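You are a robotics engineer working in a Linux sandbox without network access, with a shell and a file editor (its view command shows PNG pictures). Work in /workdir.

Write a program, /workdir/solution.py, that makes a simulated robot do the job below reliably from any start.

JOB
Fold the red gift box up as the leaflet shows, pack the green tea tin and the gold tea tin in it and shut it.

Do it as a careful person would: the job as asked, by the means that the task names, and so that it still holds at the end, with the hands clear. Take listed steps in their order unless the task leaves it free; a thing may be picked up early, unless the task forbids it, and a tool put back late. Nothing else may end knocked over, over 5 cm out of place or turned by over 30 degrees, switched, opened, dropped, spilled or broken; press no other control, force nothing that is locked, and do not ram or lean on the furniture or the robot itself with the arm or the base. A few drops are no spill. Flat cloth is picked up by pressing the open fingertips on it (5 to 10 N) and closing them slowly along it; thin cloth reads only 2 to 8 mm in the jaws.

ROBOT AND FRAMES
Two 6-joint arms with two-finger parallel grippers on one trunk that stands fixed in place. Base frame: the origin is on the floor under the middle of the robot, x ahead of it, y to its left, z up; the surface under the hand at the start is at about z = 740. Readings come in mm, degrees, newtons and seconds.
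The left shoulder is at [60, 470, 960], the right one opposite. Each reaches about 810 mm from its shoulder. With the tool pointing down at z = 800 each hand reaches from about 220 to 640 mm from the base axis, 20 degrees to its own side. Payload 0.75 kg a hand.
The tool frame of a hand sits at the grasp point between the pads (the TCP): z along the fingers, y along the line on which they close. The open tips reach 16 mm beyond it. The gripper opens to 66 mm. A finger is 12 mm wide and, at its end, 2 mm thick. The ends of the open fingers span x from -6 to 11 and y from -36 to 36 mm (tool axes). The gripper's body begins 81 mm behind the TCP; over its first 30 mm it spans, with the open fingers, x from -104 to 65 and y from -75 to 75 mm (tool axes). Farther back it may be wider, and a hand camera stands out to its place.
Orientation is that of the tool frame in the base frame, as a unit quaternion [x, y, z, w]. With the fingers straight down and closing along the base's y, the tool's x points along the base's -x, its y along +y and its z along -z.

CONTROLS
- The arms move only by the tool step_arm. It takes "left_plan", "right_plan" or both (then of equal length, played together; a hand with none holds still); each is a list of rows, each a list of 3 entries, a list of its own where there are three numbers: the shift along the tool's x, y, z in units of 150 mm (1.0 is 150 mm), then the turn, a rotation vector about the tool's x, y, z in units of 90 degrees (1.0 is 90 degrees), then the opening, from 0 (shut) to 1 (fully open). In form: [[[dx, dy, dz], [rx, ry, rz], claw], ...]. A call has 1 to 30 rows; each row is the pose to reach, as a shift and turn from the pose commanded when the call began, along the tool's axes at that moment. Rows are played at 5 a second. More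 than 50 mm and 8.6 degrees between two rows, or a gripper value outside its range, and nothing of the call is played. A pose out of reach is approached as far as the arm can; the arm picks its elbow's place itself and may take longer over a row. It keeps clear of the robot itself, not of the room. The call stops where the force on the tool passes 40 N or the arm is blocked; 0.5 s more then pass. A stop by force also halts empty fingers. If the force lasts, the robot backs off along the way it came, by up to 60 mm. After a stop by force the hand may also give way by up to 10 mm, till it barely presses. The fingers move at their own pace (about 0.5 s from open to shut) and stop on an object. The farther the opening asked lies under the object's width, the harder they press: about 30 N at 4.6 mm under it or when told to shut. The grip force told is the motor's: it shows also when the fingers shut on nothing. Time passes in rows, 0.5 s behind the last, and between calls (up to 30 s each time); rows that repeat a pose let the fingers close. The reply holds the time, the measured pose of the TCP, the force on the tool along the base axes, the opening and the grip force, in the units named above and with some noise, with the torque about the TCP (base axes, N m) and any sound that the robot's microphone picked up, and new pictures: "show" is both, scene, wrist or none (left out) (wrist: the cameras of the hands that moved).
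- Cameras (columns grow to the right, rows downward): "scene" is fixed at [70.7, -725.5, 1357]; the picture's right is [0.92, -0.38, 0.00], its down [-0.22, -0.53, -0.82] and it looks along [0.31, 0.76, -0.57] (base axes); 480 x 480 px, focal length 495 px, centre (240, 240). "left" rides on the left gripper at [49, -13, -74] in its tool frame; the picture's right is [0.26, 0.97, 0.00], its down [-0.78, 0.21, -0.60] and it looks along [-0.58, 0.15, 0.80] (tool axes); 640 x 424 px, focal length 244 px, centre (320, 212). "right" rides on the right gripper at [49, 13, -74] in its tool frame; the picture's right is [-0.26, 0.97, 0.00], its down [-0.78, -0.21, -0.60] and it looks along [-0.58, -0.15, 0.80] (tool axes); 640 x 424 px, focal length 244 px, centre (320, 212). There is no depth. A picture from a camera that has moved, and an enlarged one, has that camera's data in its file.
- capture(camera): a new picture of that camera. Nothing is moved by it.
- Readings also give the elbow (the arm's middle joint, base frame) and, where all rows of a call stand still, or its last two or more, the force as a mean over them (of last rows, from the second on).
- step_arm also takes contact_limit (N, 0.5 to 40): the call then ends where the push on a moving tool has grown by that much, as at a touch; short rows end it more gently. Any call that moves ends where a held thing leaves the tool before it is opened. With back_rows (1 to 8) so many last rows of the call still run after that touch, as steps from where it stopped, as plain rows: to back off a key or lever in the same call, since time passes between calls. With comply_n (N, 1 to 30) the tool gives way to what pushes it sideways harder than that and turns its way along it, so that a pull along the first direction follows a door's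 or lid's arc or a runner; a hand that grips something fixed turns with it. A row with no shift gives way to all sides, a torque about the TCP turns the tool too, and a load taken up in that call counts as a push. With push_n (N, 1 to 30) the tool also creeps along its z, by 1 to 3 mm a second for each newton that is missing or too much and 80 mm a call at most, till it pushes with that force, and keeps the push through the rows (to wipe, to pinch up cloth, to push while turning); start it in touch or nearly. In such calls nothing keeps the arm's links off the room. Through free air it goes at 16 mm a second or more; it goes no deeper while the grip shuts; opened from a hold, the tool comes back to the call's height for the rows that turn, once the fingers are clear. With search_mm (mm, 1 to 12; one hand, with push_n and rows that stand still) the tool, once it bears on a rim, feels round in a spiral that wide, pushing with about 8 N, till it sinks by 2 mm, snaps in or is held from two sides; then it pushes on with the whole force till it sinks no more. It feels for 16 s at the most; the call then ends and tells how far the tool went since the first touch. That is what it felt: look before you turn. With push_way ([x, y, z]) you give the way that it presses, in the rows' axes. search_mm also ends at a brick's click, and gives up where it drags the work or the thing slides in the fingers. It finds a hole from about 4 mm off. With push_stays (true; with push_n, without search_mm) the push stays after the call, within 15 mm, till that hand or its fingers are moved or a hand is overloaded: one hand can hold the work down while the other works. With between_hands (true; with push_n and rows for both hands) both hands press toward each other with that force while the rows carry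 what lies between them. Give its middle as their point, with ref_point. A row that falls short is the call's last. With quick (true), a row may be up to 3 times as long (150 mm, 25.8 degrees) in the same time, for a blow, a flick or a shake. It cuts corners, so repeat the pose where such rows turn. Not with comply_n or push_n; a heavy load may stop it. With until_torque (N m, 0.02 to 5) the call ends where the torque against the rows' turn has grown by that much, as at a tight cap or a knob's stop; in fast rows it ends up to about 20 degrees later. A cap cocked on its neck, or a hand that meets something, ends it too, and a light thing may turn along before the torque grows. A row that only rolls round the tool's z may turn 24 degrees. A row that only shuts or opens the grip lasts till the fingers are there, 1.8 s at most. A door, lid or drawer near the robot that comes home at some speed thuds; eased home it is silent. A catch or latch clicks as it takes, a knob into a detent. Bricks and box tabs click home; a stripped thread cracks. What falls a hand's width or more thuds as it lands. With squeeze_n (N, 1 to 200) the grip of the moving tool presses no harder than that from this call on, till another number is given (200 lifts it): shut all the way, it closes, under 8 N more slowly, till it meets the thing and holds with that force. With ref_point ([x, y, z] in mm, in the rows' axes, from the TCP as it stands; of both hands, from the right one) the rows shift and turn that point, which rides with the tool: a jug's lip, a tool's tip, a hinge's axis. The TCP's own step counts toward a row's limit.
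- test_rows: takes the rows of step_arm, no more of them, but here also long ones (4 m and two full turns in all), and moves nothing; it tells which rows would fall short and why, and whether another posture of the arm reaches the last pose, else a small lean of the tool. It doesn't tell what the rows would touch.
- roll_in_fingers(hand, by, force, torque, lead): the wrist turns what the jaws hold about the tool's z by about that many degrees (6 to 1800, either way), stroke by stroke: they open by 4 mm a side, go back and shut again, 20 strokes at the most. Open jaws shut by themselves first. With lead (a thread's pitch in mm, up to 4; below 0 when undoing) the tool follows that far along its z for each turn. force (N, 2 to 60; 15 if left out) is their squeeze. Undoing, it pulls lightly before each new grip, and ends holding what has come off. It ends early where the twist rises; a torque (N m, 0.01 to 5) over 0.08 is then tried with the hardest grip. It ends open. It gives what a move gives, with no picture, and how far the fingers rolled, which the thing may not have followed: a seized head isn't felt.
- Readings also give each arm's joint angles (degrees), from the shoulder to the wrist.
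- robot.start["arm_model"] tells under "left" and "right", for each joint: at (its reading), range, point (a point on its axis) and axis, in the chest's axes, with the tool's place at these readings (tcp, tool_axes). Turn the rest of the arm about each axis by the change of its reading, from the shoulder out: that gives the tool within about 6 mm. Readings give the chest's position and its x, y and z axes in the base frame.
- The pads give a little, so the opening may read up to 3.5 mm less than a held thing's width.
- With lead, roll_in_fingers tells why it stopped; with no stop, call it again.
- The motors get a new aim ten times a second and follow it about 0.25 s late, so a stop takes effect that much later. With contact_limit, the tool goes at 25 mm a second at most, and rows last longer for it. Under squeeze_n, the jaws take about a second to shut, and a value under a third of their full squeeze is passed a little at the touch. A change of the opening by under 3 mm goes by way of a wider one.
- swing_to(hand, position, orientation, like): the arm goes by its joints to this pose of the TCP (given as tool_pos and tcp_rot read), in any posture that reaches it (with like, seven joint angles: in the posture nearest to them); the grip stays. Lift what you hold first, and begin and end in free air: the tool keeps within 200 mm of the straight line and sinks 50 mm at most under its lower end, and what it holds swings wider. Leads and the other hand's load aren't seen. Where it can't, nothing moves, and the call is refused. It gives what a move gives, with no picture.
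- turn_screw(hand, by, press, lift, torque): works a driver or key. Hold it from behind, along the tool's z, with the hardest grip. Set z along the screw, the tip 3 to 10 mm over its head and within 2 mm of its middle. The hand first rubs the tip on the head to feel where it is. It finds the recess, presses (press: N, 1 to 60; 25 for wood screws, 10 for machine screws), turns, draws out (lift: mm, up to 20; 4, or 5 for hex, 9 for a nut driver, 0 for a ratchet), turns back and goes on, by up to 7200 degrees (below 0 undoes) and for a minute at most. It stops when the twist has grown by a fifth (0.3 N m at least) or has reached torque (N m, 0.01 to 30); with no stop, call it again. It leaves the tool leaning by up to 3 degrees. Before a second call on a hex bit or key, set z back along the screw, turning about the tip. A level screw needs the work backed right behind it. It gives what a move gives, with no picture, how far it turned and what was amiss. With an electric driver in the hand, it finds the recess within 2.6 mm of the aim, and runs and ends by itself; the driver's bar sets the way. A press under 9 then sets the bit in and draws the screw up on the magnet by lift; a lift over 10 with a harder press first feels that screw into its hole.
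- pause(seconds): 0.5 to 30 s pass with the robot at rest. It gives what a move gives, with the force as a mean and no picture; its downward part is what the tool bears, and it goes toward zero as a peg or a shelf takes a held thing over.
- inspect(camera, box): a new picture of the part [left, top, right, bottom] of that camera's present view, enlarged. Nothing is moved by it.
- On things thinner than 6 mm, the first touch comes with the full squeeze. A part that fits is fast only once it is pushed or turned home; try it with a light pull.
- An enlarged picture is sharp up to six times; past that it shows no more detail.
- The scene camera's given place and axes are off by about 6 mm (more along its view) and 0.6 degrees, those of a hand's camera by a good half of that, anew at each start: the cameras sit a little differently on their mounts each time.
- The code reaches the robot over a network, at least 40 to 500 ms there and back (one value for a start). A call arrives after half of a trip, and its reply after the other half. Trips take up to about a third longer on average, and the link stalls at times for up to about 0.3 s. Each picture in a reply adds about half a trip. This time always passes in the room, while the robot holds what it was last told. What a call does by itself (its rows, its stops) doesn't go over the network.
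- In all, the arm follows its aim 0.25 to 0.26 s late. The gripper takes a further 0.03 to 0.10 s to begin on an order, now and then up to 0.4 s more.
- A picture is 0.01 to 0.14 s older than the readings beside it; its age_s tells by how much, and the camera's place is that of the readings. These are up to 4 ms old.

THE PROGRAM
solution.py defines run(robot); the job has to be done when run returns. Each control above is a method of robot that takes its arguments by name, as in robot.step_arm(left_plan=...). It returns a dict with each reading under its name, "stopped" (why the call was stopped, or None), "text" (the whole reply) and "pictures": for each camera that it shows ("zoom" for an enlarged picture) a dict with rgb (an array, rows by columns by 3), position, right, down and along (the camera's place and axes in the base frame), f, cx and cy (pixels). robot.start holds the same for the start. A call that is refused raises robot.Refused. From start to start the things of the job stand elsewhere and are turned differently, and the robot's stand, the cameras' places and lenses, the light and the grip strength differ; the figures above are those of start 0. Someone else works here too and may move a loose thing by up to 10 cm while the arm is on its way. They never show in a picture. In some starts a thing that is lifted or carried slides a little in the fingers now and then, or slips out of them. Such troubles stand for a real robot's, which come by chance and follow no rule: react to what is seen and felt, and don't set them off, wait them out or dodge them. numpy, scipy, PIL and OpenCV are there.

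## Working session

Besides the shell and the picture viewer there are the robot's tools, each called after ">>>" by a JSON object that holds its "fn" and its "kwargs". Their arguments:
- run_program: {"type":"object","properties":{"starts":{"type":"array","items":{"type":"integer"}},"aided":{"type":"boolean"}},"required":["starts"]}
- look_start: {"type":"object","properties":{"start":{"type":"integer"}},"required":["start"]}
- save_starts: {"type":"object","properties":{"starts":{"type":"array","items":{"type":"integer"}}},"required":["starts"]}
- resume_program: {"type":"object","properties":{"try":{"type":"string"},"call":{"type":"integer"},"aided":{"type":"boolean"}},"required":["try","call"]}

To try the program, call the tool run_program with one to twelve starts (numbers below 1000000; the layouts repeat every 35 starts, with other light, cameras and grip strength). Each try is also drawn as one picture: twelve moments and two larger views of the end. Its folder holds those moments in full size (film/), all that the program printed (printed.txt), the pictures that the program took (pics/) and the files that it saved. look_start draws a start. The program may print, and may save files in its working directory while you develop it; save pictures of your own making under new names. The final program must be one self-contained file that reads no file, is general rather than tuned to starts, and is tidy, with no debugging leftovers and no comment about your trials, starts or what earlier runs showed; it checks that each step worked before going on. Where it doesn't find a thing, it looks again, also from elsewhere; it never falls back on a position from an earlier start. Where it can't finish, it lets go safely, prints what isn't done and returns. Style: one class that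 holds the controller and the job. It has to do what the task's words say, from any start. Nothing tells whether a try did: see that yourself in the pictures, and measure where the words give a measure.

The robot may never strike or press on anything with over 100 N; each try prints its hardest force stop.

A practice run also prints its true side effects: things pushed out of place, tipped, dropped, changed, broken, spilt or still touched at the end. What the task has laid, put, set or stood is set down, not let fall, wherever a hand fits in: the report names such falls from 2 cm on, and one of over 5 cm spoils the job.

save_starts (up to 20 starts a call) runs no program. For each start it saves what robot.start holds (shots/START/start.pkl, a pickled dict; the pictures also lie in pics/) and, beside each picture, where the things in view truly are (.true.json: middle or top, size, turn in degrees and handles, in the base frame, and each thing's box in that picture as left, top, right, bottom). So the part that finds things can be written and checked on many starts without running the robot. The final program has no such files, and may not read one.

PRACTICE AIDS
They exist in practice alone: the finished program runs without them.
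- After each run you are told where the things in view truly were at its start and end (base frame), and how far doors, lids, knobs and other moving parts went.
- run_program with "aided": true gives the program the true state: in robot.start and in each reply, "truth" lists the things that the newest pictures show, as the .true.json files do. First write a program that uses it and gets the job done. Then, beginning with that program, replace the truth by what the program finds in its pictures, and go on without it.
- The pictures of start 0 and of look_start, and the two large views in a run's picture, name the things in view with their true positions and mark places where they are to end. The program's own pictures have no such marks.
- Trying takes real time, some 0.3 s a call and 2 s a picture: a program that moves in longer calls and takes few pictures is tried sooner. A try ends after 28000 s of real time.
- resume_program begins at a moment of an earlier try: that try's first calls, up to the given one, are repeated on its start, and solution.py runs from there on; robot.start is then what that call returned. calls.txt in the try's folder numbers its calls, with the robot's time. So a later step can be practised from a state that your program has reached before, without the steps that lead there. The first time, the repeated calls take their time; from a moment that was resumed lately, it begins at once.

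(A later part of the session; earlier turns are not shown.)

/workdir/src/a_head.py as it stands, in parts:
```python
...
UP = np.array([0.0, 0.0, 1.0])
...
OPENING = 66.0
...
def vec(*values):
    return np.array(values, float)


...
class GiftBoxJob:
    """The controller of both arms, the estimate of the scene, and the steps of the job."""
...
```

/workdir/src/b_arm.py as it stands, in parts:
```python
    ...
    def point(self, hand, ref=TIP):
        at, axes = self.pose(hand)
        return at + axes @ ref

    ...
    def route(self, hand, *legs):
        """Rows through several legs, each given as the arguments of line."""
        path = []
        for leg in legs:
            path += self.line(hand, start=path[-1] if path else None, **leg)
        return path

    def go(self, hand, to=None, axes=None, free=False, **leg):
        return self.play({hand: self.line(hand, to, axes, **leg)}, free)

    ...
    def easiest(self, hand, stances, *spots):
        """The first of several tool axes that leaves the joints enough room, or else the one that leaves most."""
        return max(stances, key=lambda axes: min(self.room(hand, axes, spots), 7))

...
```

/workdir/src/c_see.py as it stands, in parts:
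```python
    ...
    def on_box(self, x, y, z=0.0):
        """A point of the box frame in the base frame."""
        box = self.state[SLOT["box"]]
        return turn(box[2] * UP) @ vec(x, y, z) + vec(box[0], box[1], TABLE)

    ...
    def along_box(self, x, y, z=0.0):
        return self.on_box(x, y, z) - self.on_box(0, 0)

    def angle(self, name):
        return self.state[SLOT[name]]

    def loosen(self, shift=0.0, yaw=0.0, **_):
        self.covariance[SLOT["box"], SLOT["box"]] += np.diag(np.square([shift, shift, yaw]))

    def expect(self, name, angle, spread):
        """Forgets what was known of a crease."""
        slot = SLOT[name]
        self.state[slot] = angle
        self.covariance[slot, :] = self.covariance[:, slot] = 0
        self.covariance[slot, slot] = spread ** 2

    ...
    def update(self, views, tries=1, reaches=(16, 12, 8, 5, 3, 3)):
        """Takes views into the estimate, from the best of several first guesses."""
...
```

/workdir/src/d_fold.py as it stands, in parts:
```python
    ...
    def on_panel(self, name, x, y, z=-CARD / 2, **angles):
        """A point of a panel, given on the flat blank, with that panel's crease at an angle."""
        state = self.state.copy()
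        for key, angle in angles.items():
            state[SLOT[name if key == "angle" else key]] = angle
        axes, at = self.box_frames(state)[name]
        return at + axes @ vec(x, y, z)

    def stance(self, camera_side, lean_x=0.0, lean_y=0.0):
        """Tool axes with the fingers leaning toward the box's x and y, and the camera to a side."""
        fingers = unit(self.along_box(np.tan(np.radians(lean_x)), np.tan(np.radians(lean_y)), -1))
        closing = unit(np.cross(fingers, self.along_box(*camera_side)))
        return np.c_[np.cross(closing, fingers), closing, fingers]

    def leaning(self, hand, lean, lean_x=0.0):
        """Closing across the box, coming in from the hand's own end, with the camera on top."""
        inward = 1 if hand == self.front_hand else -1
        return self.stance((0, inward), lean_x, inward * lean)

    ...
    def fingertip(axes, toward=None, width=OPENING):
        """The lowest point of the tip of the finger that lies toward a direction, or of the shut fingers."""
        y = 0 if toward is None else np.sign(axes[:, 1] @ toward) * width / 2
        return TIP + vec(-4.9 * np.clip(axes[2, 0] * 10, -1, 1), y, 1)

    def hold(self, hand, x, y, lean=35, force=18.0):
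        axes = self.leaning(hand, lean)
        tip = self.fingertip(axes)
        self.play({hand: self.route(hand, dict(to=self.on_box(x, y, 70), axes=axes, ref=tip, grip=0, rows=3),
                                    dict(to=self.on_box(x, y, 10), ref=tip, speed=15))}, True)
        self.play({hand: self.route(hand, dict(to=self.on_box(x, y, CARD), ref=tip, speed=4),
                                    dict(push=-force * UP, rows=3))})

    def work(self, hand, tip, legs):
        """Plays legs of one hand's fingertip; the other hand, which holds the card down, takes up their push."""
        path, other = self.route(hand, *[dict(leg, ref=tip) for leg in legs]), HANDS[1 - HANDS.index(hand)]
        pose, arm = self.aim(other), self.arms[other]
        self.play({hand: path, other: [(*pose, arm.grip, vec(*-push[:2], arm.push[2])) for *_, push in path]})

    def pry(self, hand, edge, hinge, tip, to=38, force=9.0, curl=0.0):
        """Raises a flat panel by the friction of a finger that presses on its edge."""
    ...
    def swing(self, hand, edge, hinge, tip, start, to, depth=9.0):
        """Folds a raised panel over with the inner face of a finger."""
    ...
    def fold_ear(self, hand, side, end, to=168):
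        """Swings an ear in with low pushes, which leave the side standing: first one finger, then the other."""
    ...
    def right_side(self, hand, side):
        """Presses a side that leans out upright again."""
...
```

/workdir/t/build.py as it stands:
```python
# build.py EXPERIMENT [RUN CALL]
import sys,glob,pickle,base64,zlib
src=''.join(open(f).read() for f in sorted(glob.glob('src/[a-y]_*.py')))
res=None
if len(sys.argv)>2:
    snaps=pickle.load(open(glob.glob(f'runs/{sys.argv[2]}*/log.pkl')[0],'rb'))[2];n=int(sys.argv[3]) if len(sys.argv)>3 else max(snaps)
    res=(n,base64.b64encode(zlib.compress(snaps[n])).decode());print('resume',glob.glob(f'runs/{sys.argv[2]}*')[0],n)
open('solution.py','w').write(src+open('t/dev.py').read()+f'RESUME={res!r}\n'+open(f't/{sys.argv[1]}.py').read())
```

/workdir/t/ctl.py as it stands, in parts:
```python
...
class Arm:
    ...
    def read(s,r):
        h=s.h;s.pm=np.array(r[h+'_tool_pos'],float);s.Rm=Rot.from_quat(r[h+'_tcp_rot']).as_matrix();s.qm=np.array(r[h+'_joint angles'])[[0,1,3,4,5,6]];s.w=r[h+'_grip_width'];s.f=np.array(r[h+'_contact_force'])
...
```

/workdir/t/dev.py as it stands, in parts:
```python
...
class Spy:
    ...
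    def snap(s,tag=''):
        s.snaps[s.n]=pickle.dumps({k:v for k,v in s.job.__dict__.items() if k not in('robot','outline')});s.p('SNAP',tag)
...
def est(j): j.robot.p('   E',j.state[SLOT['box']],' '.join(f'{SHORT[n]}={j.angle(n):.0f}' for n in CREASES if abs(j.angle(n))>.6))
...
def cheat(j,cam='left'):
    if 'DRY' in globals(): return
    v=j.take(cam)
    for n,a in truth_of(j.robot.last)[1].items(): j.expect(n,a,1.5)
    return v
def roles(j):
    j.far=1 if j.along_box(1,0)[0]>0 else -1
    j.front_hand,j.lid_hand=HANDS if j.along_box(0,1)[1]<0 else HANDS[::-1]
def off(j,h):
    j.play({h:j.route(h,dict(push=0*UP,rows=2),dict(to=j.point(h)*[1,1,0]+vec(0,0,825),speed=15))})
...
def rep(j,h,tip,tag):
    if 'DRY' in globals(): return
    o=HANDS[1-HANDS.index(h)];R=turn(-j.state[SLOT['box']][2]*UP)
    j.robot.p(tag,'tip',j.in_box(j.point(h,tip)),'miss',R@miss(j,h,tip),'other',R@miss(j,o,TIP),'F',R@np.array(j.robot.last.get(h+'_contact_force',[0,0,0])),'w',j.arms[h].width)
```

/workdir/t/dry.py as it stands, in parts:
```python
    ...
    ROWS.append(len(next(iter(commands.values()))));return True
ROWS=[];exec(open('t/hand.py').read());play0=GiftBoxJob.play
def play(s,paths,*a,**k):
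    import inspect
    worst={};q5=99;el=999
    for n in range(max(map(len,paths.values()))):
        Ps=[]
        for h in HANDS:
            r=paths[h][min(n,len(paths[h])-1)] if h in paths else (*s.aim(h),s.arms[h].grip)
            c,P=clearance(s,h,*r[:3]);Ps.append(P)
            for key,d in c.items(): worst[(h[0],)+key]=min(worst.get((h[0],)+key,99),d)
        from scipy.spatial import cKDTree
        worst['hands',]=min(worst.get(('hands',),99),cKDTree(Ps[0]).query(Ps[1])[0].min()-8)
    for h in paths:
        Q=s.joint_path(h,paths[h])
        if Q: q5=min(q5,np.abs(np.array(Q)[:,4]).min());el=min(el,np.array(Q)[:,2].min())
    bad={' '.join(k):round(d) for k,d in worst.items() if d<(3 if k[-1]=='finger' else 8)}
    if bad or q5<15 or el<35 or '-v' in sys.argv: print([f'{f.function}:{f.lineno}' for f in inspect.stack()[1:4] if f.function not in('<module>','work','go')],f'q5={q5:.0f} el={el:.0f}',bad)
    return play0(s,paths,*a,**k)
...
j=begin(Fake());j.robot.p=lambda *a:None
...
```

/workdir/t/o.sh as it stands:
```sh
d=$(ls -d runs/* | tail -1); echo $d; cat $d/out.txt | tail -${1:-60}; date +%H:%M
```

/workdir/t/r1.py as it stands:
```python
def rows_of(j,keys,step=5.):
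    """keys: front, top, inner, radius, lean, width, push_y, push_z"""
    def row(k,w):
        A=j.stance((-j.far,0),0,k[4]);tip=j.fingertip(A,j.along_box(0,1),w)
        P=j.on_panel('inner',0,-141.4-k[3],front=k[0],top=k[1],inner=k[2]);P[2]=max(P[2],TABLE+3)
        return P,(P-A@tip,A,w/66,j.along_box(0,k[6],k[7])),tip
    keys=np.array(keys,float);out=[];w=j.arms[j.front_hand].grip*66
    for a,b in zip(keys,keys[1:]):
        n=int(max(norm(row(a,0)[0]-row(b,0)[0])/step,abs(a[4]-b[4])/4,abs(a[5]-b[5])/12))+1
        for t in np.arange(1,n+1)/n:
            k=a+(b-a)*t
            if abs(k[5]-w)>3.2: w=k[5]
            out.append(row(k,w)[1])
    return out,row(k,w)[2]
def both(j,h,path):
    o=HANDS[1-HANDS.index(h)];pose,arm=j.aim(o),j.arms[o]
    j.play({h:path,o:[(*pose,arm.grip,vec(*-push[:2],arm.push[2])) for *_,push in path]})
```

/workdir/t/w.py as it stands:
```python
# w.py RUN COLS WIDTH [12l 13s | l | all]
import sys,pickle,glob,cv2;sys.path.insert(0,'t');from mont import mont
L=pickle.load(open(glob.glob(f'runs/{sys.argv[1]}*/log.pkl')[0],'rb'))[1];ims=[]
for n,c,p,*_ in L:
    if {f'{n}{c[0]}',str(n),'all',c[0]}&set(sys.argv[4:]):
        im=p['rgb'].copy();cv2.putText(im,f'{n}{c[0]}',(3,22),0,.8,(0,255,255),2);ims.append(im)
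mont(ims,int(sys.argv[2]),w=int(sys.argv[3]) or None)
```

>>> {"fn": "resume_program", "kwargs": {"try": "runs/028_start4", "call": 56, "aided": true}}

```text
start 4: the program ran to its end; ended at 257 s after 44 calls; force stops 1, the hardest at 40 N; side effects: gift box is still touched; picture: runs/031_start4/film.png
truly, at the start (base frame, mm): red gift box middle [423.0, 35.0, 741.0], turned 180.0 degrees; green tea tin middle [471.0, 379.0, 750.0], turned 92.0 degrees; red gift box inside top [423.0, 33.0, 743.0], turned 180.0 degrees; gold tea tin middle [509.0, -359.0, 750.0], turned -59.0 degrees; red gift box right back ear middle [310.0, -73.0, 741.0], turned to 0.0 degrees (shut 90.0, open 0.0); red gift box wall top middle [423.0, 173.0, 741.0], turned to -0.0 degrees (shut 90.0, open 0.0); red gift box inner wall middle [424.0, 202.0, 741.0], turned to -0.0 degrees (shut 90.0, open 0.0); red gift box right lid wing middle [320.0, -180.0, 741.0], turned to 0.0 degrees (shut 90.0, open 0.0); red gift box front wall middle [423.0, 143.0, 741.0], turned to -0.0 degrees (shut 90.0, open 0.0); red gift box right front ear middle [310.0, 142.0, 741.0], turned to -0.0 degrees (shut 90.0, open 0.0); red gift box back wall middle [423.0, -74.0, 741.0], turned to -0.0 degrees (shut 90.0, open 0.0); red gift box lid middle [423.0, -177.0, 741.0], turned to 0.0 degrees (shut 90.0, open 0.0); red gift box right side middle [310.0, 35.0, 741.0], turned to -0.0 degrees (shut 90.0, open 0.0); red gift box left front ear middle [536.0, 142.0, 741.0], turned to -0.0 degrees (shut 90.0, open 0.0); red gift box lid flap middle [422.0, -275.0, 741.0], turned to 0.0 degrees (shut 90.0, open 0.0); red gift box left lid wing middle [525.0, -180.0, 741.0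], turned to 0.0 degrees (shut 90.0, open 0.0)
truly, at the end (base frame, mm): red gift box middle [428.0, 34.0, 741.0], turned -179.0 degrees; green tea tin middle [473.0, 368.0, 750.0], turned 93.0 degrees; red gift box inside top [428.0, 32.0, 743.0], turned -179.0 degrees; red gift box inner wall middle [426.0, 133.0, 810.0], turned to 52.2 degrees (shut 90.0, open 0.0); red gift box right back ear middle [370.0, -44.0, 770.0], turned to 93.0 degrees (shut 90.0, open 0.0); red gift box back wall middle [430.0, -75.0, 741.0], turned to -0.0 degrees (shut 90.0, open 0.0); red gift box left back ear middle [491.0, -42.0, 772.0], turned to 92.3 degrees (shut 90.0, open 0.0); red gift box wall top middle [426.0, 149.0, 787.0], turned to 26.3 degrees (shut 90.0, open 0.0); red gift box front wall middle [426.0, 132.0, 762.0], turned to 51.7 degrees (shut 90.0, open 0.0); red gift box right side middle [339.0, 32.0, 768.0], turned to 85.0 degrees (shut 90.0, open 0.0); red gift box left side middle [519.0, 36.0, 768.0], turned to 81.0 degrees (shut 90.0, open 0.0); red gift box left front ear middle [488.0, 116.0, 772.0], turned to 84.7 degrees (shut 90.0, open 0.0); red gift box right front ear middle [366.0, 114.0, 770.0], turned to 83.4 degrees (shut 90.0, open 0.0); red gift box lid middle [432.0, -177.0, 741.0], turned to 0.0 degrees (shut 90.0, open 0.0); red gift box left lid wing middle [535.0, -179.0, 742.0], turned to 0.0 degrees (shut 90.0, open 0.0); red gift box right lid wing middle [330.0, -183.0, 742.0], turned to 0.0 degrees (shut 90.0, open 0.0)
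truly, parts that move: red gift box right back ear turns from 90 (shut) to 0 (open) degrees: 0 at the start, -0.6 to 93.4 on the way, 93 at the end; red gift box wall top turns from 90 (shut) to 0 (open) degrees: -0 at the start, -0 to 54.4 on the way, 26.3 at the end; red gift box inner wall turns from 90 (shut) to 0 (open) degrees: -0 at the start, -0 to 99.2 on the way, 52.2 at the end; red gift box right lid wing turns from 90 (shut) to 0 (open) degrees: 0 at the start, 0 to 0 on the way, 0 at the end; red gift box front wall turns from 90 (shut) to 0 (open) degrees: -0 at the start, -0 to 92 on the way, 51.7 at the end; red gift box right front ear turns from 90 (shut) to 0 (open) degrees: -0 at the start, -0 to 105.8 on the way, 83.4 at the end; red gift box back wall turns from 90 (shut) to 0 (open) degrees: -0 at the start, -0 to 0.1 on the way, -0 at the end; red gift box lid turns from 90 (shut) to 0 (open) degrees: 0 at the start, -0.1 to 0 on the way, 0 at the end
```

```bash
cd /workdir; sh t/o.sh 60
```

```text
runs/031_start4
[59]    T [425.0, 33.0, -179.0, 0] s+=76 s-=74 fe+=83 fe-=85 be-=-1
[59]    E [425.3  32.6 180.5] s+=77 s-=76 fe+=83 fe-=85 be-=-1
[70]    T [426.0, 32.0, -179.0, 0] s+=79 s-=75 fe+=83 fe-=85 be+=93 be-=93
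[75]    T [426.0, 34.0, -179.0, 0] s+=79 s-=75 fe+=83 fe-=84 be+=93 be-=93
[75]    E [426.2  30.1 180.2] s+=80 s-=76 fe+=83 fe-=85 be+=93 be-=93
[75] SNAP 
[81]    T [426.0, 34.0, -179.0, 0] s+=85 s-=81 fe+=83 fe-=84 be+=93 be-=93
[81]    E [428.3  32.6 180.4] s+=85 s-=81 fe+=83 fe-=84 be+=93 be-=93 top=-1
[83]    T [426.0, 34.0, -179.0, 0] s+=85 s-=81 fe+=83 fe-=84 be+=93 be-=93 top=7 inner=4
[83] SNAP 
[85] under tip [  -2.3 -188.7    4.3] miss [-2.3 -2.7  1.3] other [-1.2 -0.   0.8] F [  9.4 -10.   11.7] w 0.0
[87] roll tip [ -1.2 -76.1  90.3] miss [-1.2  0.9  2.1] other [-1.2  0.   0.8] F [-1.5 -0.2  4.4] w 59.8
[88]    T [426.0, 34.0, -179.0, 0] s+=83 s-=80 fe+=89 fe-=89 be+=93 be-=93 front=86 top=14 inner=9
[88] SNAP 
[89] roll tip [ -0.6 -56.   70.8] miss [-0.7 -2.2 -0. ] other [-1.2  0.1  0.9] F [ 6.5 -7.1  8.3] w 49.8
[90]    T [426.0, 34.0, -179.0, 0] s+=83 s-=80 fe+=105 fe-=101 be+=93 be-=93 front=92 top=44 inner=17
[91] roll tip [ -0.9 -52.6  62.9] miss [-0.9 -2.4  2.4] other [-1.3  0.1  0.7] F [ 8.3 -8.9 11.8] w 46.2
[92]    T [426.0, 34.0, -179.0, 0] s+=83 s-=82 fe+=106 fe-=103 be+=93 be-=93 front=92 top=54 inner=25
[93] roll tip [ -2.4 -51.4  58.5] miss [-2.4  0.3 14.8] other [-1.5  0.4  0.4] F [ 15.7 -16.9  24.3] w 38.1
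[94]    T [426.0, 34.0, -179.0, 0] s+=83 s-=83 fe+=104 fe-=102 be+=93 be-=93 front=92 top=47 inner=46
[95]   > stops so far: 1, the hardest at 40 N
[95]   > stopped in row 4 (left hand): the force on the tool passed its limit at 40 N (the readings are from after the stop); the commanded pose is now the measured one
[95] roll tip [ -3.3 -55.4  55.6] miss [-0.  0. -0.] other [-0.  0. -0.] F [-8.3  7.8 -0.6] w 35.7
[96]    T [427.0, 33.0, -179.0, 0] s+=84 s-=83 fe+=95 fe-=95 be+=93 be-=93 front=91 top=40 inner=55
[97]   > stops so far: 1, the hardest at 40 N
[97] roll tip [ -7.7 -65.1  49.8] miss [-7.7  8.4 27.3] other [-1.1  0.3  0.2] F [ 13.5 -13.9  26.5] w 18.0
[98]    T [430.0, 29.0, -180.0, 0] s+=84 s-=84 fe+=92 fe-=92 be+=93 be-=92 front=91 top=32 inner=99
[99]   > stops so far: 1, the hardest at 40 N
[100]    T [428.0, 34.0, -179.0, 0] s+=85 s-=81 fe+=83 fe-=85 be+=93 be-=92 front=52 top=26 inner=52
[100] SNAP 
[100] SNAP end
18:25
```

```bash
cd /workdir; python3 t/w.py 031 3 560 88 90 92 94 96 98
```

```text
(no output)
```

View /workdir/t/m.png

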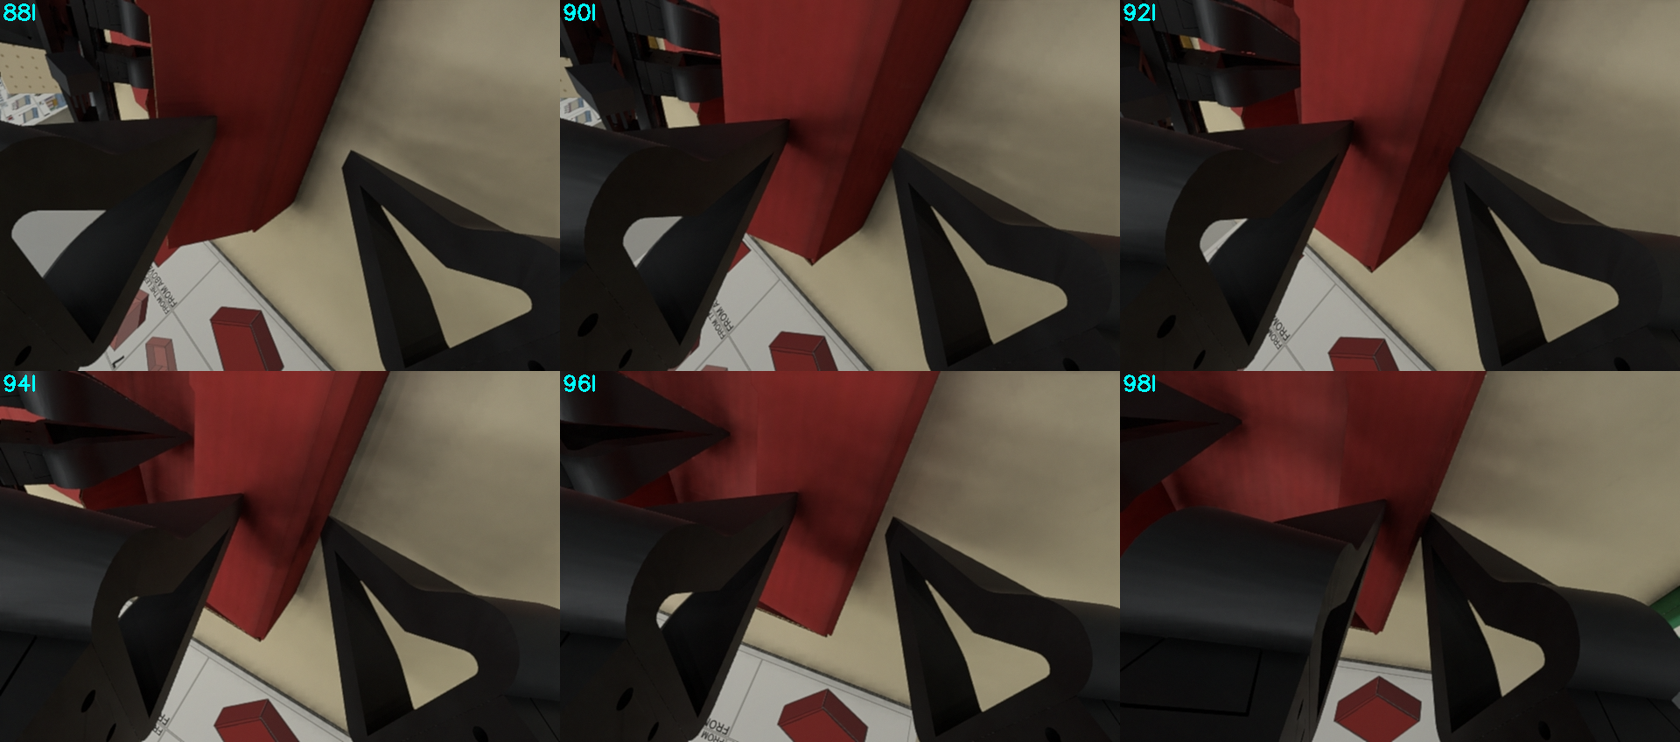

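```bash
cd /workdir
cat > t/x16.py <<'E'
def side(j,s,forces):
    h=j.front_hand;Y=-40;name='side'+'+-'[s<0]
    A=j.leaning(h,40 if s==j.far else 30,-4*s);tip=j.fingertip(A,j.along_box(s,0))
    j.play({h:j.route(h,dict(to=j.point(h)*[1,1,0]+vec(0,0,825)),dict(to=j.on_box(146*s,Y,75),axes=A,ref=tip,grip=1),dict(to=j.on_box(146*s,Y,25),ref=tip))},True)
    j.loosen(3,1);j.update([cheat(j)])
    j.pry(h,j.on_box(139.7*s,Y),j.on_box(86.5*s,Y),tip);j.loosen(2,1);j.update([cheat(j)]);est(j)
    tip=j.fingertip(A,j.along_box(s,0),25);j.go(h,j.on_box(149*s,Y,35),ref=tip,grip=25/66,rows=2)
    j.swing(h,j.on_box(139.7*s,Y),j.on_box(86.5*s,Y),tip,12,135);rep(j,h,tip,'peak');cheat(j)
    for a,f in forces:
        n=j.along_box(-s*np.sin(np.radians(a)),0,np.cos(np.radians(a)))
        j.work(h,tip,[dict(to=j.on_panel(name,s*(86.5+44),Y,angle=a),push=f*n,rows=4),dict(rows=15)]);rep(j,h,tip,f'peak{a}');cheat(j)
    j.work(h,tip,[dict(to=j.on_box(60*s,Y,38),push=0*UP,speed=10),dict(to=j.on_box(76*s,Y,47),speed=10),dict(to=j.on_box(98*s,Y,55),speed=10),dict(to=j.on_box(100*s,Y,75))]);cheat(j);j.robot.snap()
def experiment(j):
    roles(j);F,L=j.front_hand,j.lid_hand;j.hold(L,0,-36,40)
    side(j,j.far,[(145,8),(150,12),(154,16)]);side(j,-j.far,[(152,12)])
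E
python3 t/build.py x16 008 9 && python3 t/dry.py
```

```text
resume runs/008_start4 9
['swing:647', 'side:765'] q5=35 el=48 {'hands': 5}
['side:768', 'experiment:772'] q5=35 el=64 {'hands': 1}
['side:768', 'experiment:772'] q5=35 el=64 {'hands': 0}
['side:768', 'experiment:772'] q5=35 el=64 {'hands': 0}
['side:769', 'experiment:772'] q5=35 el=64 {'hands': 1}
['side:761', 'experiment:772'] q5=20 el=68 {'hands': 7}
['swing:647', 'side:765'] q5=17 el=64 {'hands': 4}
['side:768', 'experiment:772'] q5=28 el=64 {'hands': -2}
['side:769', 'experiment:772'] q5=26 el=64 {'hands': 2}
dry ok 16 calls 66.2 s
```

>>> {"fn": "resume_program", "kwargs": {"try": "runs/008_start4", "call": 9, "aided": true}}

```text
start 4: the program ran to its end; ended at 79 s after 28 calls; force stops 0; side effects: gift box is still touched; picture: runs/032_start4/film.png
truly, at the start (base frame, mm): red gift box middle [423.0, 35.0, 741.0], turned 180.0 degrees; green tea tin middle [471.0, 379.0, 750.0], turned 92.0 degrees; red gift box inside top [423.0, 33.0, 743.0], turned 180.0 degrees; gold tea tin middle [509.0, -359.0, 750.0], turned -59.0 degrees; red gift box right back ear middle [310.0, -73.0, 741.0], turned to 0.0 degrees (shut 90.0, open 0.0); red gift box wall top middle [423.0, 173.0, 741.0], turned to -0.0 degrees (shut 90.0, open 0.0); red gift box inner wall middle [424.0, 202.0, 741.0], turned to -0.0 degrees (shut 90.0, open 0.0); red gift box right lid wing middle [320.0, -180.0, 741.0], turned to 0.0 degrees (shut 90.0, open 0.0); red gift box front wall middle [423.0, 143.0, 741.0], turned to -0.0 degrees (shut 90.0, open 0.0); red gift box right front ear middle [310.0, 142.0, 741.0], turned to -0.0 degrees (shut 90.0, open 0.0); red gift box back wall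 middle [423.0, -74.0, 741.0], turned to -0.0 degrees (shut 90.0, open 0.0); red gift box lid middle [423.0, -177.0, 741.0], turned to 0.0 degrees (shut 90.0, open 0.0); red gift box right side middle [310.0, 35.0, 741.0], turned to -0.0 degrees (shut 90.0, open 0.0); red gift box left front ear middle [536.0, 142.0, 741.0], turned to -0.0 degrees (shut 90.0, open 0.0); red gift box lid flap middle [422.0, -275.0, 741.0], turned to 0.0 degrees (shut 90.0, open 0.0); red gift box left lid wing middle [525.0, -180.0, 741.0], turned to 0.0 degrees (shut 90.0, open 0.0)
truly, at the end (base frame, mm): red gift box middle [427.0, 35.0, 741.0], turned -180.0 degrees; green tea tin middle [471.0, 379.0, 750.0], turned 92.0 degrees; red gift box inside top [427.0, 33.0, 743.0], turned -180.0 degrees; gold tea tin middle [509.0, -359.0, 750.0], turned -59.0 degrees; red gift box right side middle [338.0, 34.0, 768.0], turned to 85.5 degrees (shut 90.0, open 0.0); red gift box front wall middle [426.0, 143.0, 742.0], turned to 0.1 degrees (shut 90.0, open 0.0); red gift box right front ear middle [326.0, 139.0, 767.0], turned to -23.1 degrees (shut 90.0, open 0.0); red gift box left side middle [513.0, 36.0, 768.0], turned to 91.2 degrees (shut 90.0, open 0.0); red gift box wall top middle [426.0, 173.0, 742.0], turned to 0.0 degrees (shut 90.0, open 0.0); red gift box left front ear middle [526.0, 140.0, 768.0], turned to -28.4 degrees (shut 90.0, open 0.0); red gift box back wall middle [428.0, -73.0, 741.0], turned to 0.1 degrees (shut 90.0, open 0.0); red gift box inner wall middle [426.0, 202.0, 742.0], turned to 0.0 degrees (shut 90.0, open 0.0); red gift box right back ear middle [327.0, -71.0, 767.0], turned to -23.1 degrees (shut 90.0, open 0.0); red gift box left back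 ear middle [529.0, -68.0, 768.0], turned to -31.5 degrees (shut 90.0, open 0.0); red gift box lid middle [428.0, -176.0, 742.0], turned to -0.1 degrees (shut 90.0, open 0.0); red gift box right lid wing middle [326.0, -180.0, 742.0], turned to 0.0 degrees (shut 90.0, open 0.0)
truly, parts that move: red gift box right back ear turns from 90 (shut) to 0 (open) degrees: 0 at the start, -51.2 to 0 on the way, -23.1 at the end; red gift box wall top turns from 90 (shut) to 0 (open) degrees: -0 at the start, -0 to -0 on the way, 0 at the end; red gift box inner wall turns from 90 (shut) to 0 (open) degrees: -0 at the start, -0 to -0 on the way, 0 at the end; red gift box right lid wing turns from 90 (shut) to 0 (open) degrees: 0 at the start, 0 to 0 on the way, 0 at the end; red gift box front wall turns from 90 (shut) to 0 (open) degrees: -0 at the start, -0 to 0.1 on the way, 0.1 at the end; red gift box right front ear turns from 90 (shut) to 0 (open) degrees: -0 at the start, -51.3 to -0 on the way, -23.1 at the end; red gift box back wall turns from 90 (shut) to 0 (open) degrees: -0 at the start, -0 to 0.1 on the way, 0.1 at the end; red gift box lid turns from 90 (shut) to 0 (open) degrees: 0 at the start, -0.1 to 0 on the way, -0.1 at the end
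```

```bash
cd /workdir; sh t/o.sh 60
```

```text
runs/032_start4
[13]    T [424.0, 36.0, 180.0, 0] 
[15]    T [424.0, 36.0, 180.0, 0] s-=12
[15]    E [426.1  36.5 179.7] s-=12
[17] peak tip [-55.4 -39.1  36.1] miss [0.8 0.9 2.4] other [-1.2 -0.9 -0.1] F [-13.5   5.6  -3.2] w 25.9
[18]    T [424.0, 36.0, 180.0, 0] s-=134
[19] peak145 tip [-51.8 -38.9  33.1] miss [-0.5  1.1  5.3] other [-0.9 -1.  -0.1] F [-11.2   3.7   3.1] w 26.4
[20]    T [424.0, 36.0, 180.0, 0] s-=140 fe-=-10 be-=-10
[21] peak150 tip [-47.9 -39.1  28.4] miss [1.2 0.9 3.8] other [-1.  -1.  -0.2] F [-9.   2.6 10.4] w 26.7
[22]    T [424.0, 36.0, 180.0, 0] s-=147 fe-=-29 be-=-29
[23] peak154 tip [-45.4 -39.1  22. ] miss [2.1 0.9 0.1] other [-1.2 -1.  -0.2] F [-7.2 -0.  17. ] w 26.7
[24]    T [424.0, 36.0, 180.0, 0] s-=156 fe-=-56 be-=-62
[26]    T [424.0, 36.0, 180.0, 0] s-=91 fe-=-28 be-=-32
[26] SNAP 
[28]    T [424.0, 36.0, 180.0, 0] s-=91 fe-=-28 be-=-32
[30]    T [424.0, 36.0, 180.0, 0] s+=10 s-=91 fe-=-28 be-=-32
[30]    E [425.4  35.2 179.2] s+=10 s-=91 fe-=-28 be-=-32
[32] peak tip [ 55.7 -39.8  33.6] miss [-0.5  0.3  0. ] other [-2.4 -0.1 -0.1] F [ 9.1 -5.4  6.5] w 25.6
[33]    T [427.0, 35.0, -180.0, 0] s+=134 s-=91 fe-=-28 be-=-32
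[34] peak152 tip [ 46.9 -39.5  22.6] miss [-1.4  0.5 -0.7] other [-2.4  0.1 -0.1] F [ 8.5 -2.6 11.8] w 26.1
[35]    T [427.0, 35.0, -180.0, 0] s+=153 s-=91 fe+=-51 fe-=-28 be+=-51 be-=-32
[37]    T [427.0, 35.0, -180.0, 0] s+=86 s-=91 fe+=-23 fe-=-28 be+=-23 be-=-32
[37] SNAP 
[37] SNAP end
18:31
```

```bash
cd /workdir
cat >> src/d_fold.py <<'E'

    def fold_side(self, side, to=158):
        hand, name, y, out = self.front_hand, "side" + "+-"[side < 0], -40, self.along_box(side, 0)
        axes = self.easiest(hand, [self.leaning(hand, lean, -4 * side) for lean in (36, 32, 40, 28, 43)],
                            self.on_box(115 * side, y), self.on_box(35 * side, y, 20))
        tip = self.fingertip(axes, out)
        self.play({hand: self.route(hand, dict(to=self.on_box(146 * side, y, 75), axes=axes, ref=tip, grip=1),
                                    dict(to=self.on_box(146 * side, y, 25), ref=tip))}, True)
        self.look(hand)
        self.pry(hand, self.on_box(139.7 * side, y), self.on_box(86.5 * side, y), tip)
        self.look(hand)
        tip = self.fingertip(axes, out, 20)
        self.go(hand, self.on_box(149 * side, y, 35), ref=tip, grip=20 / OPENING, rows=2)
        self.swing(hand, self.on_box(139.7 * side, y), self.on_box(86.5 * side, y), tip, 10, to)
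        self.work(hand, tip, [dict(push=self.along_box(-4 * side, 0, -10), rows=3)])
        self.robot.pause(seconds=12)
        self.work(hand, tip, [dict(to=self.on_box(x * side, y, z), push=0 * UP, speed=10)
                              for x, z in ((58, 36), (74, 46), (96, 52), (98, 75))])
E
python3 - <<'E'
s=open('t/dev.py').read()
s+='''def look(j,cam):
    j.loosen(3,1);j.update([cheat(j,cam)]);est(j)
GiftBoxJob.look=look
'''
open('t/dev.py','w').write(s)
E
cat t/r1.py > t/x17.py; cat >> t/x17.py <<'E'
def roll(j,stages):
    F=j.front_hand
    A=j.stance((-j.far,0),0,36);tip=j.fingertip(A)
    j.play({F:j.route(F,dict(to=j.on_box(0,-208,50),axes=A,ref=tip,grip=0),dict(to=j.on_box(0,-203,10),ref=tip,speed=12))},True)
    j.play({F:j.route(F,dict(to=j.on_box(0,-200,3),ref=tip,speed=4),dict(to=j.on_box(0,-186,3),ref=tip,speed=5))});rep(j,F,tip,'under')
    K=[(0,3,4,44,36,0,0,0),(6,9,16,44,36,0,1,1),(25,13,24,42,42,0,1,1),(45,15,25,38,42,0,1,1),(62,15,22,35,42,0,1,1),(80,15,20,35,42,0,1,0),(80,15,20,35,42,60,1,0),
       (82,32,30,35,42,56,0,-3),(84,44,35,35,42,51,0,-5),(85,52,44,35,38,49,0,-6),(86,64,60,35,25,41,0,-8),(88,78,74,35,10,26,0,-7),(90,90,90,35,0,6,0,-5)]
    for a,b in stages:
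        path,tip=rows_of(j,K[a:b+1]);both(j,F,path);rep(j,F,tip,'roll');cheat(j,F)
        if b==6:j.robot.snap()
    j.play({F:j.route(F,dict(grip=.5,rows=3,push=0*UP),dict(to=j.on_box(0,-78,100)))});cheat(j,F)
def experiment(j):
    roles(j);F,L=j.front_hand,j.lid_hand;j.hold(L,0,-36,40)
    for s in(j.far,-j.far):
        j.fold_side(s)
        if 'DRY' in globals(): j.expect('side'+'+-'[s<0],90,1)
    j.go(L,j.on_box(0,-30,20),push=0*UP,rows=3);j.hold(L,0,20,38);j.look(F);j.robot.snap()
    for s in(j.far,-j.far): j.fold_ear(F,s,-1)
    off(j,L);j.go(L,j.on_box(0,60,90));j.look(L);j.hold(F,0,10,22)
    for s in(j.far,-j.far): j.fold_ear(L,s,1)
    off(j,F);j.go(F,j.on_box(0,-70,90));j.hold(L,0,36,24,20);j.look(F);j.robot.snap()
    for s in(j.far,-j.far): j.right_side(F,s)
    A=j.stance((-j.far,0),0,6);o=j.along_box(0,-1);tip=j.fingertip(A,o)
    j.play({F:j.route(F,dict(to=j.on_box(0,-198,80),axes=A,ref=tip,grip=1),dict(to=j.on_box(0,-198,25),ref=tip))},True)
    j.look(F)
    j.pry(F,j.on_box(0,-193.3),j.on_box(0,-138),tip,55,8,0);cheat(j,F);j.robot.snap()
    roll(j,((0,6),(6,9),(9,10),(10,11),(11,12)))
E
python3 t/build.py x17 008 9 && python3 t/dry.py
```

```text
resume runs/008_start4 9
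['swing:647', 'fold_side:694'] q5=35 el=43 {'hands': 1}
['fold_side:695', 'experiment:810'] q5=35 el=64 {'hands': 2}
['fold_side:697', 'experiment:810'] q5=35 el=64 {'hands': 2}
['fold_side:687', 'experiment:810'] q5=22 el=76 {'r side- rail': 7}
['pry:633', 'fold_side:690'] q5=22 el=64 {'r side- rail': 7}
['fold_side:693', 'experiment:810'] q5=20 el=120 {'r side- rail': 7}
['swing:647', 'fold_side:694'] q5=20 el=64 {'r side- rail': 7, 'hands': 1}
['fold_side:695', 'experiment:810'] q5=28 el=64 {'r side- rail': 7, 'hands': 2}
['fold_side:697', 'experiment:810'] q5=25 el=64 {'r side- rail': 7, 'hands': 2}
['experiment:812'] q5=35 el=65 {'r side+ rail': 8, 'r side- rail': 8}
['hold:615', 'experiment:812'] q5=33 el=78 {'r back ear+ rail': 8, 'r back ear- rail': 8}
['fold_ear:659', 'experiment:813'] q5=30 el=86 {'r back ear+ rail': 8, 'r back ear- rail': 8}
['fold_ear:669', 'experiment:813'] q5=38 el=59 {'r back ear+ rail': 8, 'r back ear- rail': 8}
['fold_ear:659', 'experiment:813'] q5=30 el=87 {'r back ear+ rail': 8, 'r back ear- rail': 8}
['fold_ear:669', 'experiment:813'] q5=24 el=99 {'r back ear+ rail': 8, 'r back ear- rail': 8}
['off:768', 'experiment:814'] q5=33 el=78 {'r back ear+ rail': 8, 'r back ear- rail': 8}
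['fold_ear:669', 'experiment:815'] q5=36 el=51 {'r back ear- rail': 3}
['hold:615', 'experiment:816'] q5=42 el=71 {'r back ear+ finger': 3, 'r back ear- finger': 3}
['right_side:676', 'experiment:817'] q5=50 el=69 {'r back ear+ finger': 3, 'r back ear- finger': 3}
['right_side:678', 'experiment:817'] q5=42 el=71 {'r back ear+ finger': 3, 'r back ear- finger': 3}
['right_side:676', 'experiment:817'] q5=30 el=80 {'r back ear+ finger': 3, 'r back ear- finger': 3}
['right_side:678', 'experiment:817'] q5=30 el=71 {'r back ear+ finger': 3, 'r back ear- finger': 3}
['experiment:819'] q5=38 el=92 {'r back ear+ finger': 3, 'r back ear- finger': 3}
['pry:633', 'experiment:821'] q5=42 el=71 {'r back ear+ finger': 3, 'r back ear- finger': 3}
['roll:799', 'experiment:822'] q5=42 el=101 {'r back ear+ finger': 3, 'r back ear- finger': 3}
['roll:800', 'experiment:822'] q5=40 el=110 {'r back ear+ finger': 3, 'r back ear- finger': 3}
['both:795', 'roll:804', 'experiment:822'] q5=41 el=71 {'r back ear+ finger': 3, 'r back ear- finger': 3}
['both:795', 'roll:804', 'experiment:822'] q5=39 el=71 {'r back ear+ finger': 3, 'r back ear- finger': 3}
['both:795', 'roll:804', 'experiment:822'] q5=39 el=71 {'r back ear+ finger': 3, 'r back ear- finger': 3}
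['both:795', 'roll:804', 'experiment:822'] q5=42 el=71 {'r back ear+ finger': 3, 'r back ear- finger': 3}
['both:795', 'roll:804', 'experiment:822'] q5=42 el=71 {'r back ear+ finger': 3, 'r back ear- finger': 3, 'hands': 5}
['roll:806', 'experiment:822'] q5=61 el=72 {'r back ear+ finger': 3, 'r back ear- finger': 3, 'hands': 5}
dry ok 47 calls 203.8 s
```

>>> {"fn": "resume_program", "kwargs": {"try": "runs/008_start4", "call": 9, "aided": true}}

```text
start 4: the program ran to its end; ended at 151 s after 40 calls; force stops 0; side effects: gift box is still touched; gift box left back ear is still touched; picture: runs/033_start4/film.png
truly, at the start (base frame, mm): red gift box middle [423.0, 35.0, 741.0], turned 180.0 degrees; green tea tin middle [471.0, 379.0, 750.0], turned 92.0 degrees; red gift box inside top [423.0, 33.0, 743.0], turned 180.0 degrees; gold tea tin middle [509.0, -359.0, 750.0], turned -59.0 degrees; red gift box right back ear middle [310.0, -73.0, 741.0], turned to 0.0 degrees (shut 90.0, open 0.0); red gift box wall top middle [423.0, 173.0, 741.0], turned to -0.0 degrees (shut 90.0, open 0.0); red gift box inner wall middle [424.0, 202.0, 741.0], turned to -0.0 degrees (shut 90.0, open 0.0); red gift box right lid wing middle [320.0, -180.0, 741.0], turned to 0.0 degrees (shut 90.0, open 0.0); red gift box front wall middle [423.0, 143.0, 741.0], turned to -0.0 degrees (shut 90.0, open 0.0); red gift box right front ear middle [310.0, 142.0, 741.0], turned to -0.0 degrees (shut 90.0, open 0.0); red gift box back wall middle [423.0, -74.0, 741.0], turned to -0.0 degrees (shut 90.0, open 0.0); red gift box lid middle [423.0, -177.0, 741.0], turned to 0.0 degrees (shut 90.0, open 0.0); red gift box right side middle [310.0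, 35.0, 741.0], turned to -0.0 degrees (shut 90.0, open 0.0); red gift box left front ear middle [536.0, 142.0, 741.0], turned to -0.0 degrees (shut 90.0, open 0.0); red gift box lid flap middle [422.0, -275.0, 741.0], turned to 0.0 degrees (shut 90.0, open 0.0); red gift box left lid wing middle [525.0, -180.0, 741.0], turned to 0.0 degrees (shut 90.0, open 0.0)
truly, at the end (base frame, mm): red gift box middle [420.0, 26.0, 741.0], turned 177.0 degrees; green tea tin middle [471.0, 379.0, 750.0], turned 92.0 degrees; red gift box inside top [419.0, 24.0, 743.0], turned 177.0 degrees; gold tea tin middle [509.0, -359.0, 750.0], turned -59.0 degrees; red gift box left back ear middle [525.0, -87.0, 751.0], turned to 5.2 degrees (shut 90.0, open 0.0); red gift box left lid wing middle [511.0, -193.0, 742.0], turned to 0.0 degrees (shut 90.0, open 0.0); red gift box back wall middle [414.0, -82.0, 741.0], turned to 0.1 degrees (shut 90.0, open 0.0); red gift box front wall middle [425.0, 134.0, 742.0], turned to 0.0 degrees (shut 90.0, open 0.0); red gift box left side middle [532.0, 20.0, 749.0], turned to 15.7 degrees (shut 90.0, open 0.0); red gift box right side middle [307.0, 31.0, 746.0], turned to 9.1 degrees (shut 90.0, open 0.0); red gift box lid middle [409.0, -185.0, 741.0], turned to -0.1 degrees (shut 90.0, open 0.0); red gift box wall top middle [426.0, 164.0, 742.0], turned to 0.0 degrees (shut 90.0, open 0.0); red gift box left front ear middle [537.0, 128.0, 749.0], turned to -0.3 degrees (shut 90.0, open 0.0); red gift box right back ear middle [302.0, -76.0, 746.0], turned to 0.0 degrees (shut 90.0, open 0.0); red gift box right front ear middle [312.0, 139.0, 745.0], turned to -0.5 degrees (shut 90.0, open 0.0); red gift box inner wall middle [428.0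, 193.0, 742.0], turned to 0.0 degrees (shut 90.0, open 0.0)
truly, parts that move: red gift box right back ear turns from 90 (shut) to 0 (open) degrees: 0 at the start, 0 to 0 on the way, 0 at the end; red gift box wall top turns from 90 (shut) to 0 (open) degrees: -0 at the start, -0 to -0 on the way, 0 at the end; red gift box inner wall turns from 90 (shut) to 0 (open) degrees: -0 at the start, -0 to -0 on the way, 0 at the end; red gift box right lid wing turns from 90 (shut) to 0 (open) degrees: 0 at the start, 0 to 0 on the way, 0 at the end; red gift box front wall turns from 90 (shut) to 0 (open) degrees: -0 at the start, -0 to 0.2 on the way, 0 at the end; red gift box right front ear turns from 90 (shut) to 0 (open) degrees: -0 at the start, -0.5 to -0 on the way, -0.5 at the end; red gift box back wall turns from 90 (shut) to 0 (open) degrees: -0 at the start, -0 to 0.1 on the way, 0.1 at the end; red gift box lid turns from 90 (shut) to 0 (open) degrees: 0 at the start, -0.1 to 0 on the way, -0.1 at the end
```

```bash
cd /workdir; sh t/o.sh 60
```

```text
runs/033_start4
[13]    T [424.0, 35.0, 180.0, 0] 
[13]    E [425.6  35.5 179.7] 
[15]    T [425.0, 36.0, 180.0, 0] s-=12
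[15]    E [426.2  35.9 179.7] s-=13
[23]    T [425.0, 36.0, 180.0, 0] s-=12
[23]    E [426.1  35.7 179.3] s-=12
[25]    T [425.0, 36.0, 180.0, 0] s+=9 s-=12
[25]    E [426.   35.6 179.4] s+=9 s-=12
[35]    T [423.0, 30.0, -180.0, 0] s+=13 s-=12
[35]    E [424.9  31.1 179.7] s+=13 s-=12 fe+=-1
[35] SNAP 
[46]    T [423.0, 29.0, -180.0, 0] s+=9 s-=9
[46]    E [425.4  29.1 179.9] s+=9 s-=8 fe+=-1 fe-=90
[49] Traceback (most recent call last):
  File "solution.py", line 735, in run
    try: experiment(j)
         ~~~~~~~~~~^^^
  File "solution.py", line 815, in experiment
    for s in(j.far,-j.far): j.fold_ear(L,s,1)
                            ~~~~~~~~~~^^^^^^^
  File "solution.py", line 669, in fold_ear
    self.play({hand: self.route(hand, *legs, *[dict(leg, ref=self.fingertip(axes, -out)) for leg in inner])})
    ~~~~~~~~~^^^^^^^^^^^^^^^^^^^^^^^^^^^^^^^^^^^^^^^^^^^^^^^^^^^^^^^^^^^^^^^^^^^^^^^^^^^^^^^^^^^^^^^^^^^^^^^^
  File "solution.py", line 260, in play
    raise Failure(f"the {hand} arm does not reach")
<run_path>.Failure: the right arm does not reach

[49] SNAP end
18:37
```

```bash
cd /workdir; python3 - <<'E'
s=open('src/d_fold.py').read()
s=s.replace('''        tip = self.fingertip(axes, out, 20)
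        self.go(hand, self.on_box(149 * side, y, 35), ref=tip, grip=20 / OPENING, rows=2)
''','''        tip, y = self.fingertip(axes, out, OPENING / 2), y - 10
        self.go(hand, self.on_box(149 * side, y, 35), ref=tip, grip=0.5, rows=2)
''')
open('src/d_fold.py','w').write(s)
s=open('t/x17.py').read()
s=s.replace("j.expect('side'+'+-'[s<0],90,1)\n","j.expect('side'+'+-'[s<0],90,1)\n        j.look(F);assert j.angle('side'+'+-'[s<0])>80\n").replace("j.hold(L,0,20,38);j.look(F);","j.hold(L,0,20,30);").replace('j.hold(L,0,36,24,20)','j.hold(L,0,34,22,20)')
open('t/x17.py','w').write(s)
s=open('t/dry.py').read()
s=s.replace("    if bad or q5<15 or el<35","    bad={k:v for k,v in bad.items() if SEEN.get(k)!=v};SEEN.update(bad)\n    if bad or q5<15 or el<35").replace("ROWS=[];","SEEN={};ROWS=[];").replace("else 8)}","else 6)}")
open('t/dry.py','w').write(s)
E
python3 t/build.py x17 008 9 && python3 t/dry.py
```

```text
resume runs/008_start4 9
['swing:647', 'fold_side:694'] q5=35 el=49 {'hands': 0}
['fold_side:697', 'experiment:810'] q5=35 el=64 {'hands': 1}
['swing:647', 'fold_side:694'] q5=21 el=64 {'hands': 0}
['fold_side:697', 'experiment:810'] q5=26 el=64 {'hands': 1}
['fold_ear:669', 'experiment:816'] q5=36 el=51 {'r back ear- rail': 3}
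['hold:615', 'experiment:817'] q5=44 el=68 {'r back ear+ finger': 3, 'r back ear- finger': 3}
['both:795', 'roll:804', 'experiment:823'] q5=44 el=68 {'hands': 0}
dry ok 47 calls 203.6 s
```

>>> {"fn": "resume_program", "kwargs": {"try": "runs/008_start4", "call": 9, "aided": true}}

```text
start 4: the program ran to its end; ended at 247 s after 76 calls; force stops 0; side effects: gift box is still touched; picture: runs/034_start4/film.png
truly, at the start (base frame, mm): red gift box middle [423.0, 35.0, 741.0], turned 180.0 degrees; green tea tin middle [471.0, 379.0, 750.0], turned 92.0 degrees; red gift box inside top [423.0, 33.0, 743.0], turned 180.0 degrees; gold tea tin middle [509.0, -359.0, 750.0], turned -59.0 degrees; red gift box right back ear middle [310.0, -73.0, 741.0], turned to 0.0 degrees (shut 90.0, open 0.0); red gift box wall top middle [423.0, 173.0, 741.0], turned to -0.0 degrees (shut 90.0, open 0.0); red gift box inner wall middle [424.0, 202.0, 741.0], turned to -0.0 degrees (shut 90.0, open 0.0); red gift box right lid wing middle [320.0, -180.0, 741.0], turned to 0.0 degrees (shut 90.0, open 0.0); red gift box front wall middle [423.0, 143.0, 741.0], turned to -0.0 degrees (shut 90.0, open 0.0); red gift box right front ear middle [310.0, 142.0, 741.0], turned to -0.0 degrees (shut 90.0, open 0.0); red gift box back wall middle [423.0, -74.0, 741.0], turned to -0.0 degrees (shut 90.0, open 0.0); red gift box lid middle [423.0, -177.0, 741.0], turned to 0.0 degrees (shut 90.0, open 0.0); red gift box right side middle [310.0, 35.0, 741.0], turned to -0.0 degrees (shut 90.0, open 0.0); red gift box left front ear middle [536.0, 142.0, 741.0], turned to -0.0 degrees (shut 90.0, open 0.0); red gift box lid flap middle [422.0, -275.0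, 741.0], turned to 0.0 degrees (shut 90.0, open 0.0); red gift box left lid wing middle [525.0, -180.0, 741.0], turned to 0.0 degrees (shut 90.0, open 0.0)
truly, at the end (base frame, mm): red gift box middle [426.0, 30.0, 741.0], turned -180.0 degrees; green tea tin middle [471.0, 379.0, 750.0], turned 92.0 degrees; red gift box inside top [426.0, 29.0, 743.0], turned -180.0 degrees; red gift box inner wall middle [425.0, 124.0, 807.0], turned to 30.8 degrees (shut 90.0, open 0.0); red gift box right back ear middle [369.0, -46.0, 767.0], turned to 94.5 degrees (shut 90.0, open 0.0); red gift box left back ear middle [482.0, -47.0, 767.0], turned to 91.2 degrees (shut 90.0, open 0.0); red gift box back wall middle [426.0, -78.0, 741.0], turned to 0.2 degrees (shut 90.0, open 0.0); red gift box wall top middle [425.0, 144.0, 786.0], turned to 55.5 degrees (shut 90.0, open 0.0); red gift box right side middle [340.0, 30.0, 768.0], turned to 91.4 degrees (shut 90.0, open 0.0); red gift box left side middle [512.0, 30.0, 768.0], turned to 91.3 degrees (shut 90.0, open 0.0); red gift box front wall middle [425.0, 129.0, 762.0], turned to 50.9 degrees (shut 90.0, open 0.0); red gift box left front ear middle [482.0, 109.0, 767.0], turned to 89.4 degrees (shut 90.0, open 0.0); red gift box right front ear middle [369.0, 109.0, 767.0], turned to 88.4 degrees (shut 90.0, open 0.0); red gift box lid middle [426.0, -181.0, 742.0], turned to -0.2 degrees (shut 90.0, open 0.0); red gift box right lid wing middle [324.0, -185.0, 742.0], turned to 0.0 degrees (shut 90.0, open 0.0); red gift box left lid wing middle [529.0, -184.0, 742.0], turned to 0.0 degrees (shut 90.0, open 0.0)
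truly, parts that move: red gift box right back ear turns from 90 (shut) to 0 (open) degrees: 0 at the start, -59.2 to 165.7 on the way, 94.5 at the end; red gift box wall top turns from 90 (shut) to 0 (open) degrees: -0 at the start, -0 to 98.2 on the way, 55.5 at the end; red gift box inner wall turns from 90 (shut) to 0 (open) degrees: -0 at the start, -0 to 60.7 on the way, 30.8 at the end; red gift box right lid wing turns from 90 (shut) to 0 (open) degrees: 0 at the start, 0 to 0 on the way, 0 at the end; red gift box front wall turns from 90 (shut) to 0 (open) degrees: -0 at the start, -0 to 89.9 on the way, 50.9 at the end; red gift box right front ear turns from 90 (shut) to 0 (open) degrees: -0 at the start, -55 to 153.9 on the way, 88.4 at the end; red gift box back wall turns from 90 (shut) to 0 (open) degrees: -0 at the start, -0 to 0.2 on the way, 0.2 at the end; red gift box lid turns from 90 (shut) to 0 (open) degrees: 0 at the start, -0.2 to 0 on the way, -0.2 at the end
```

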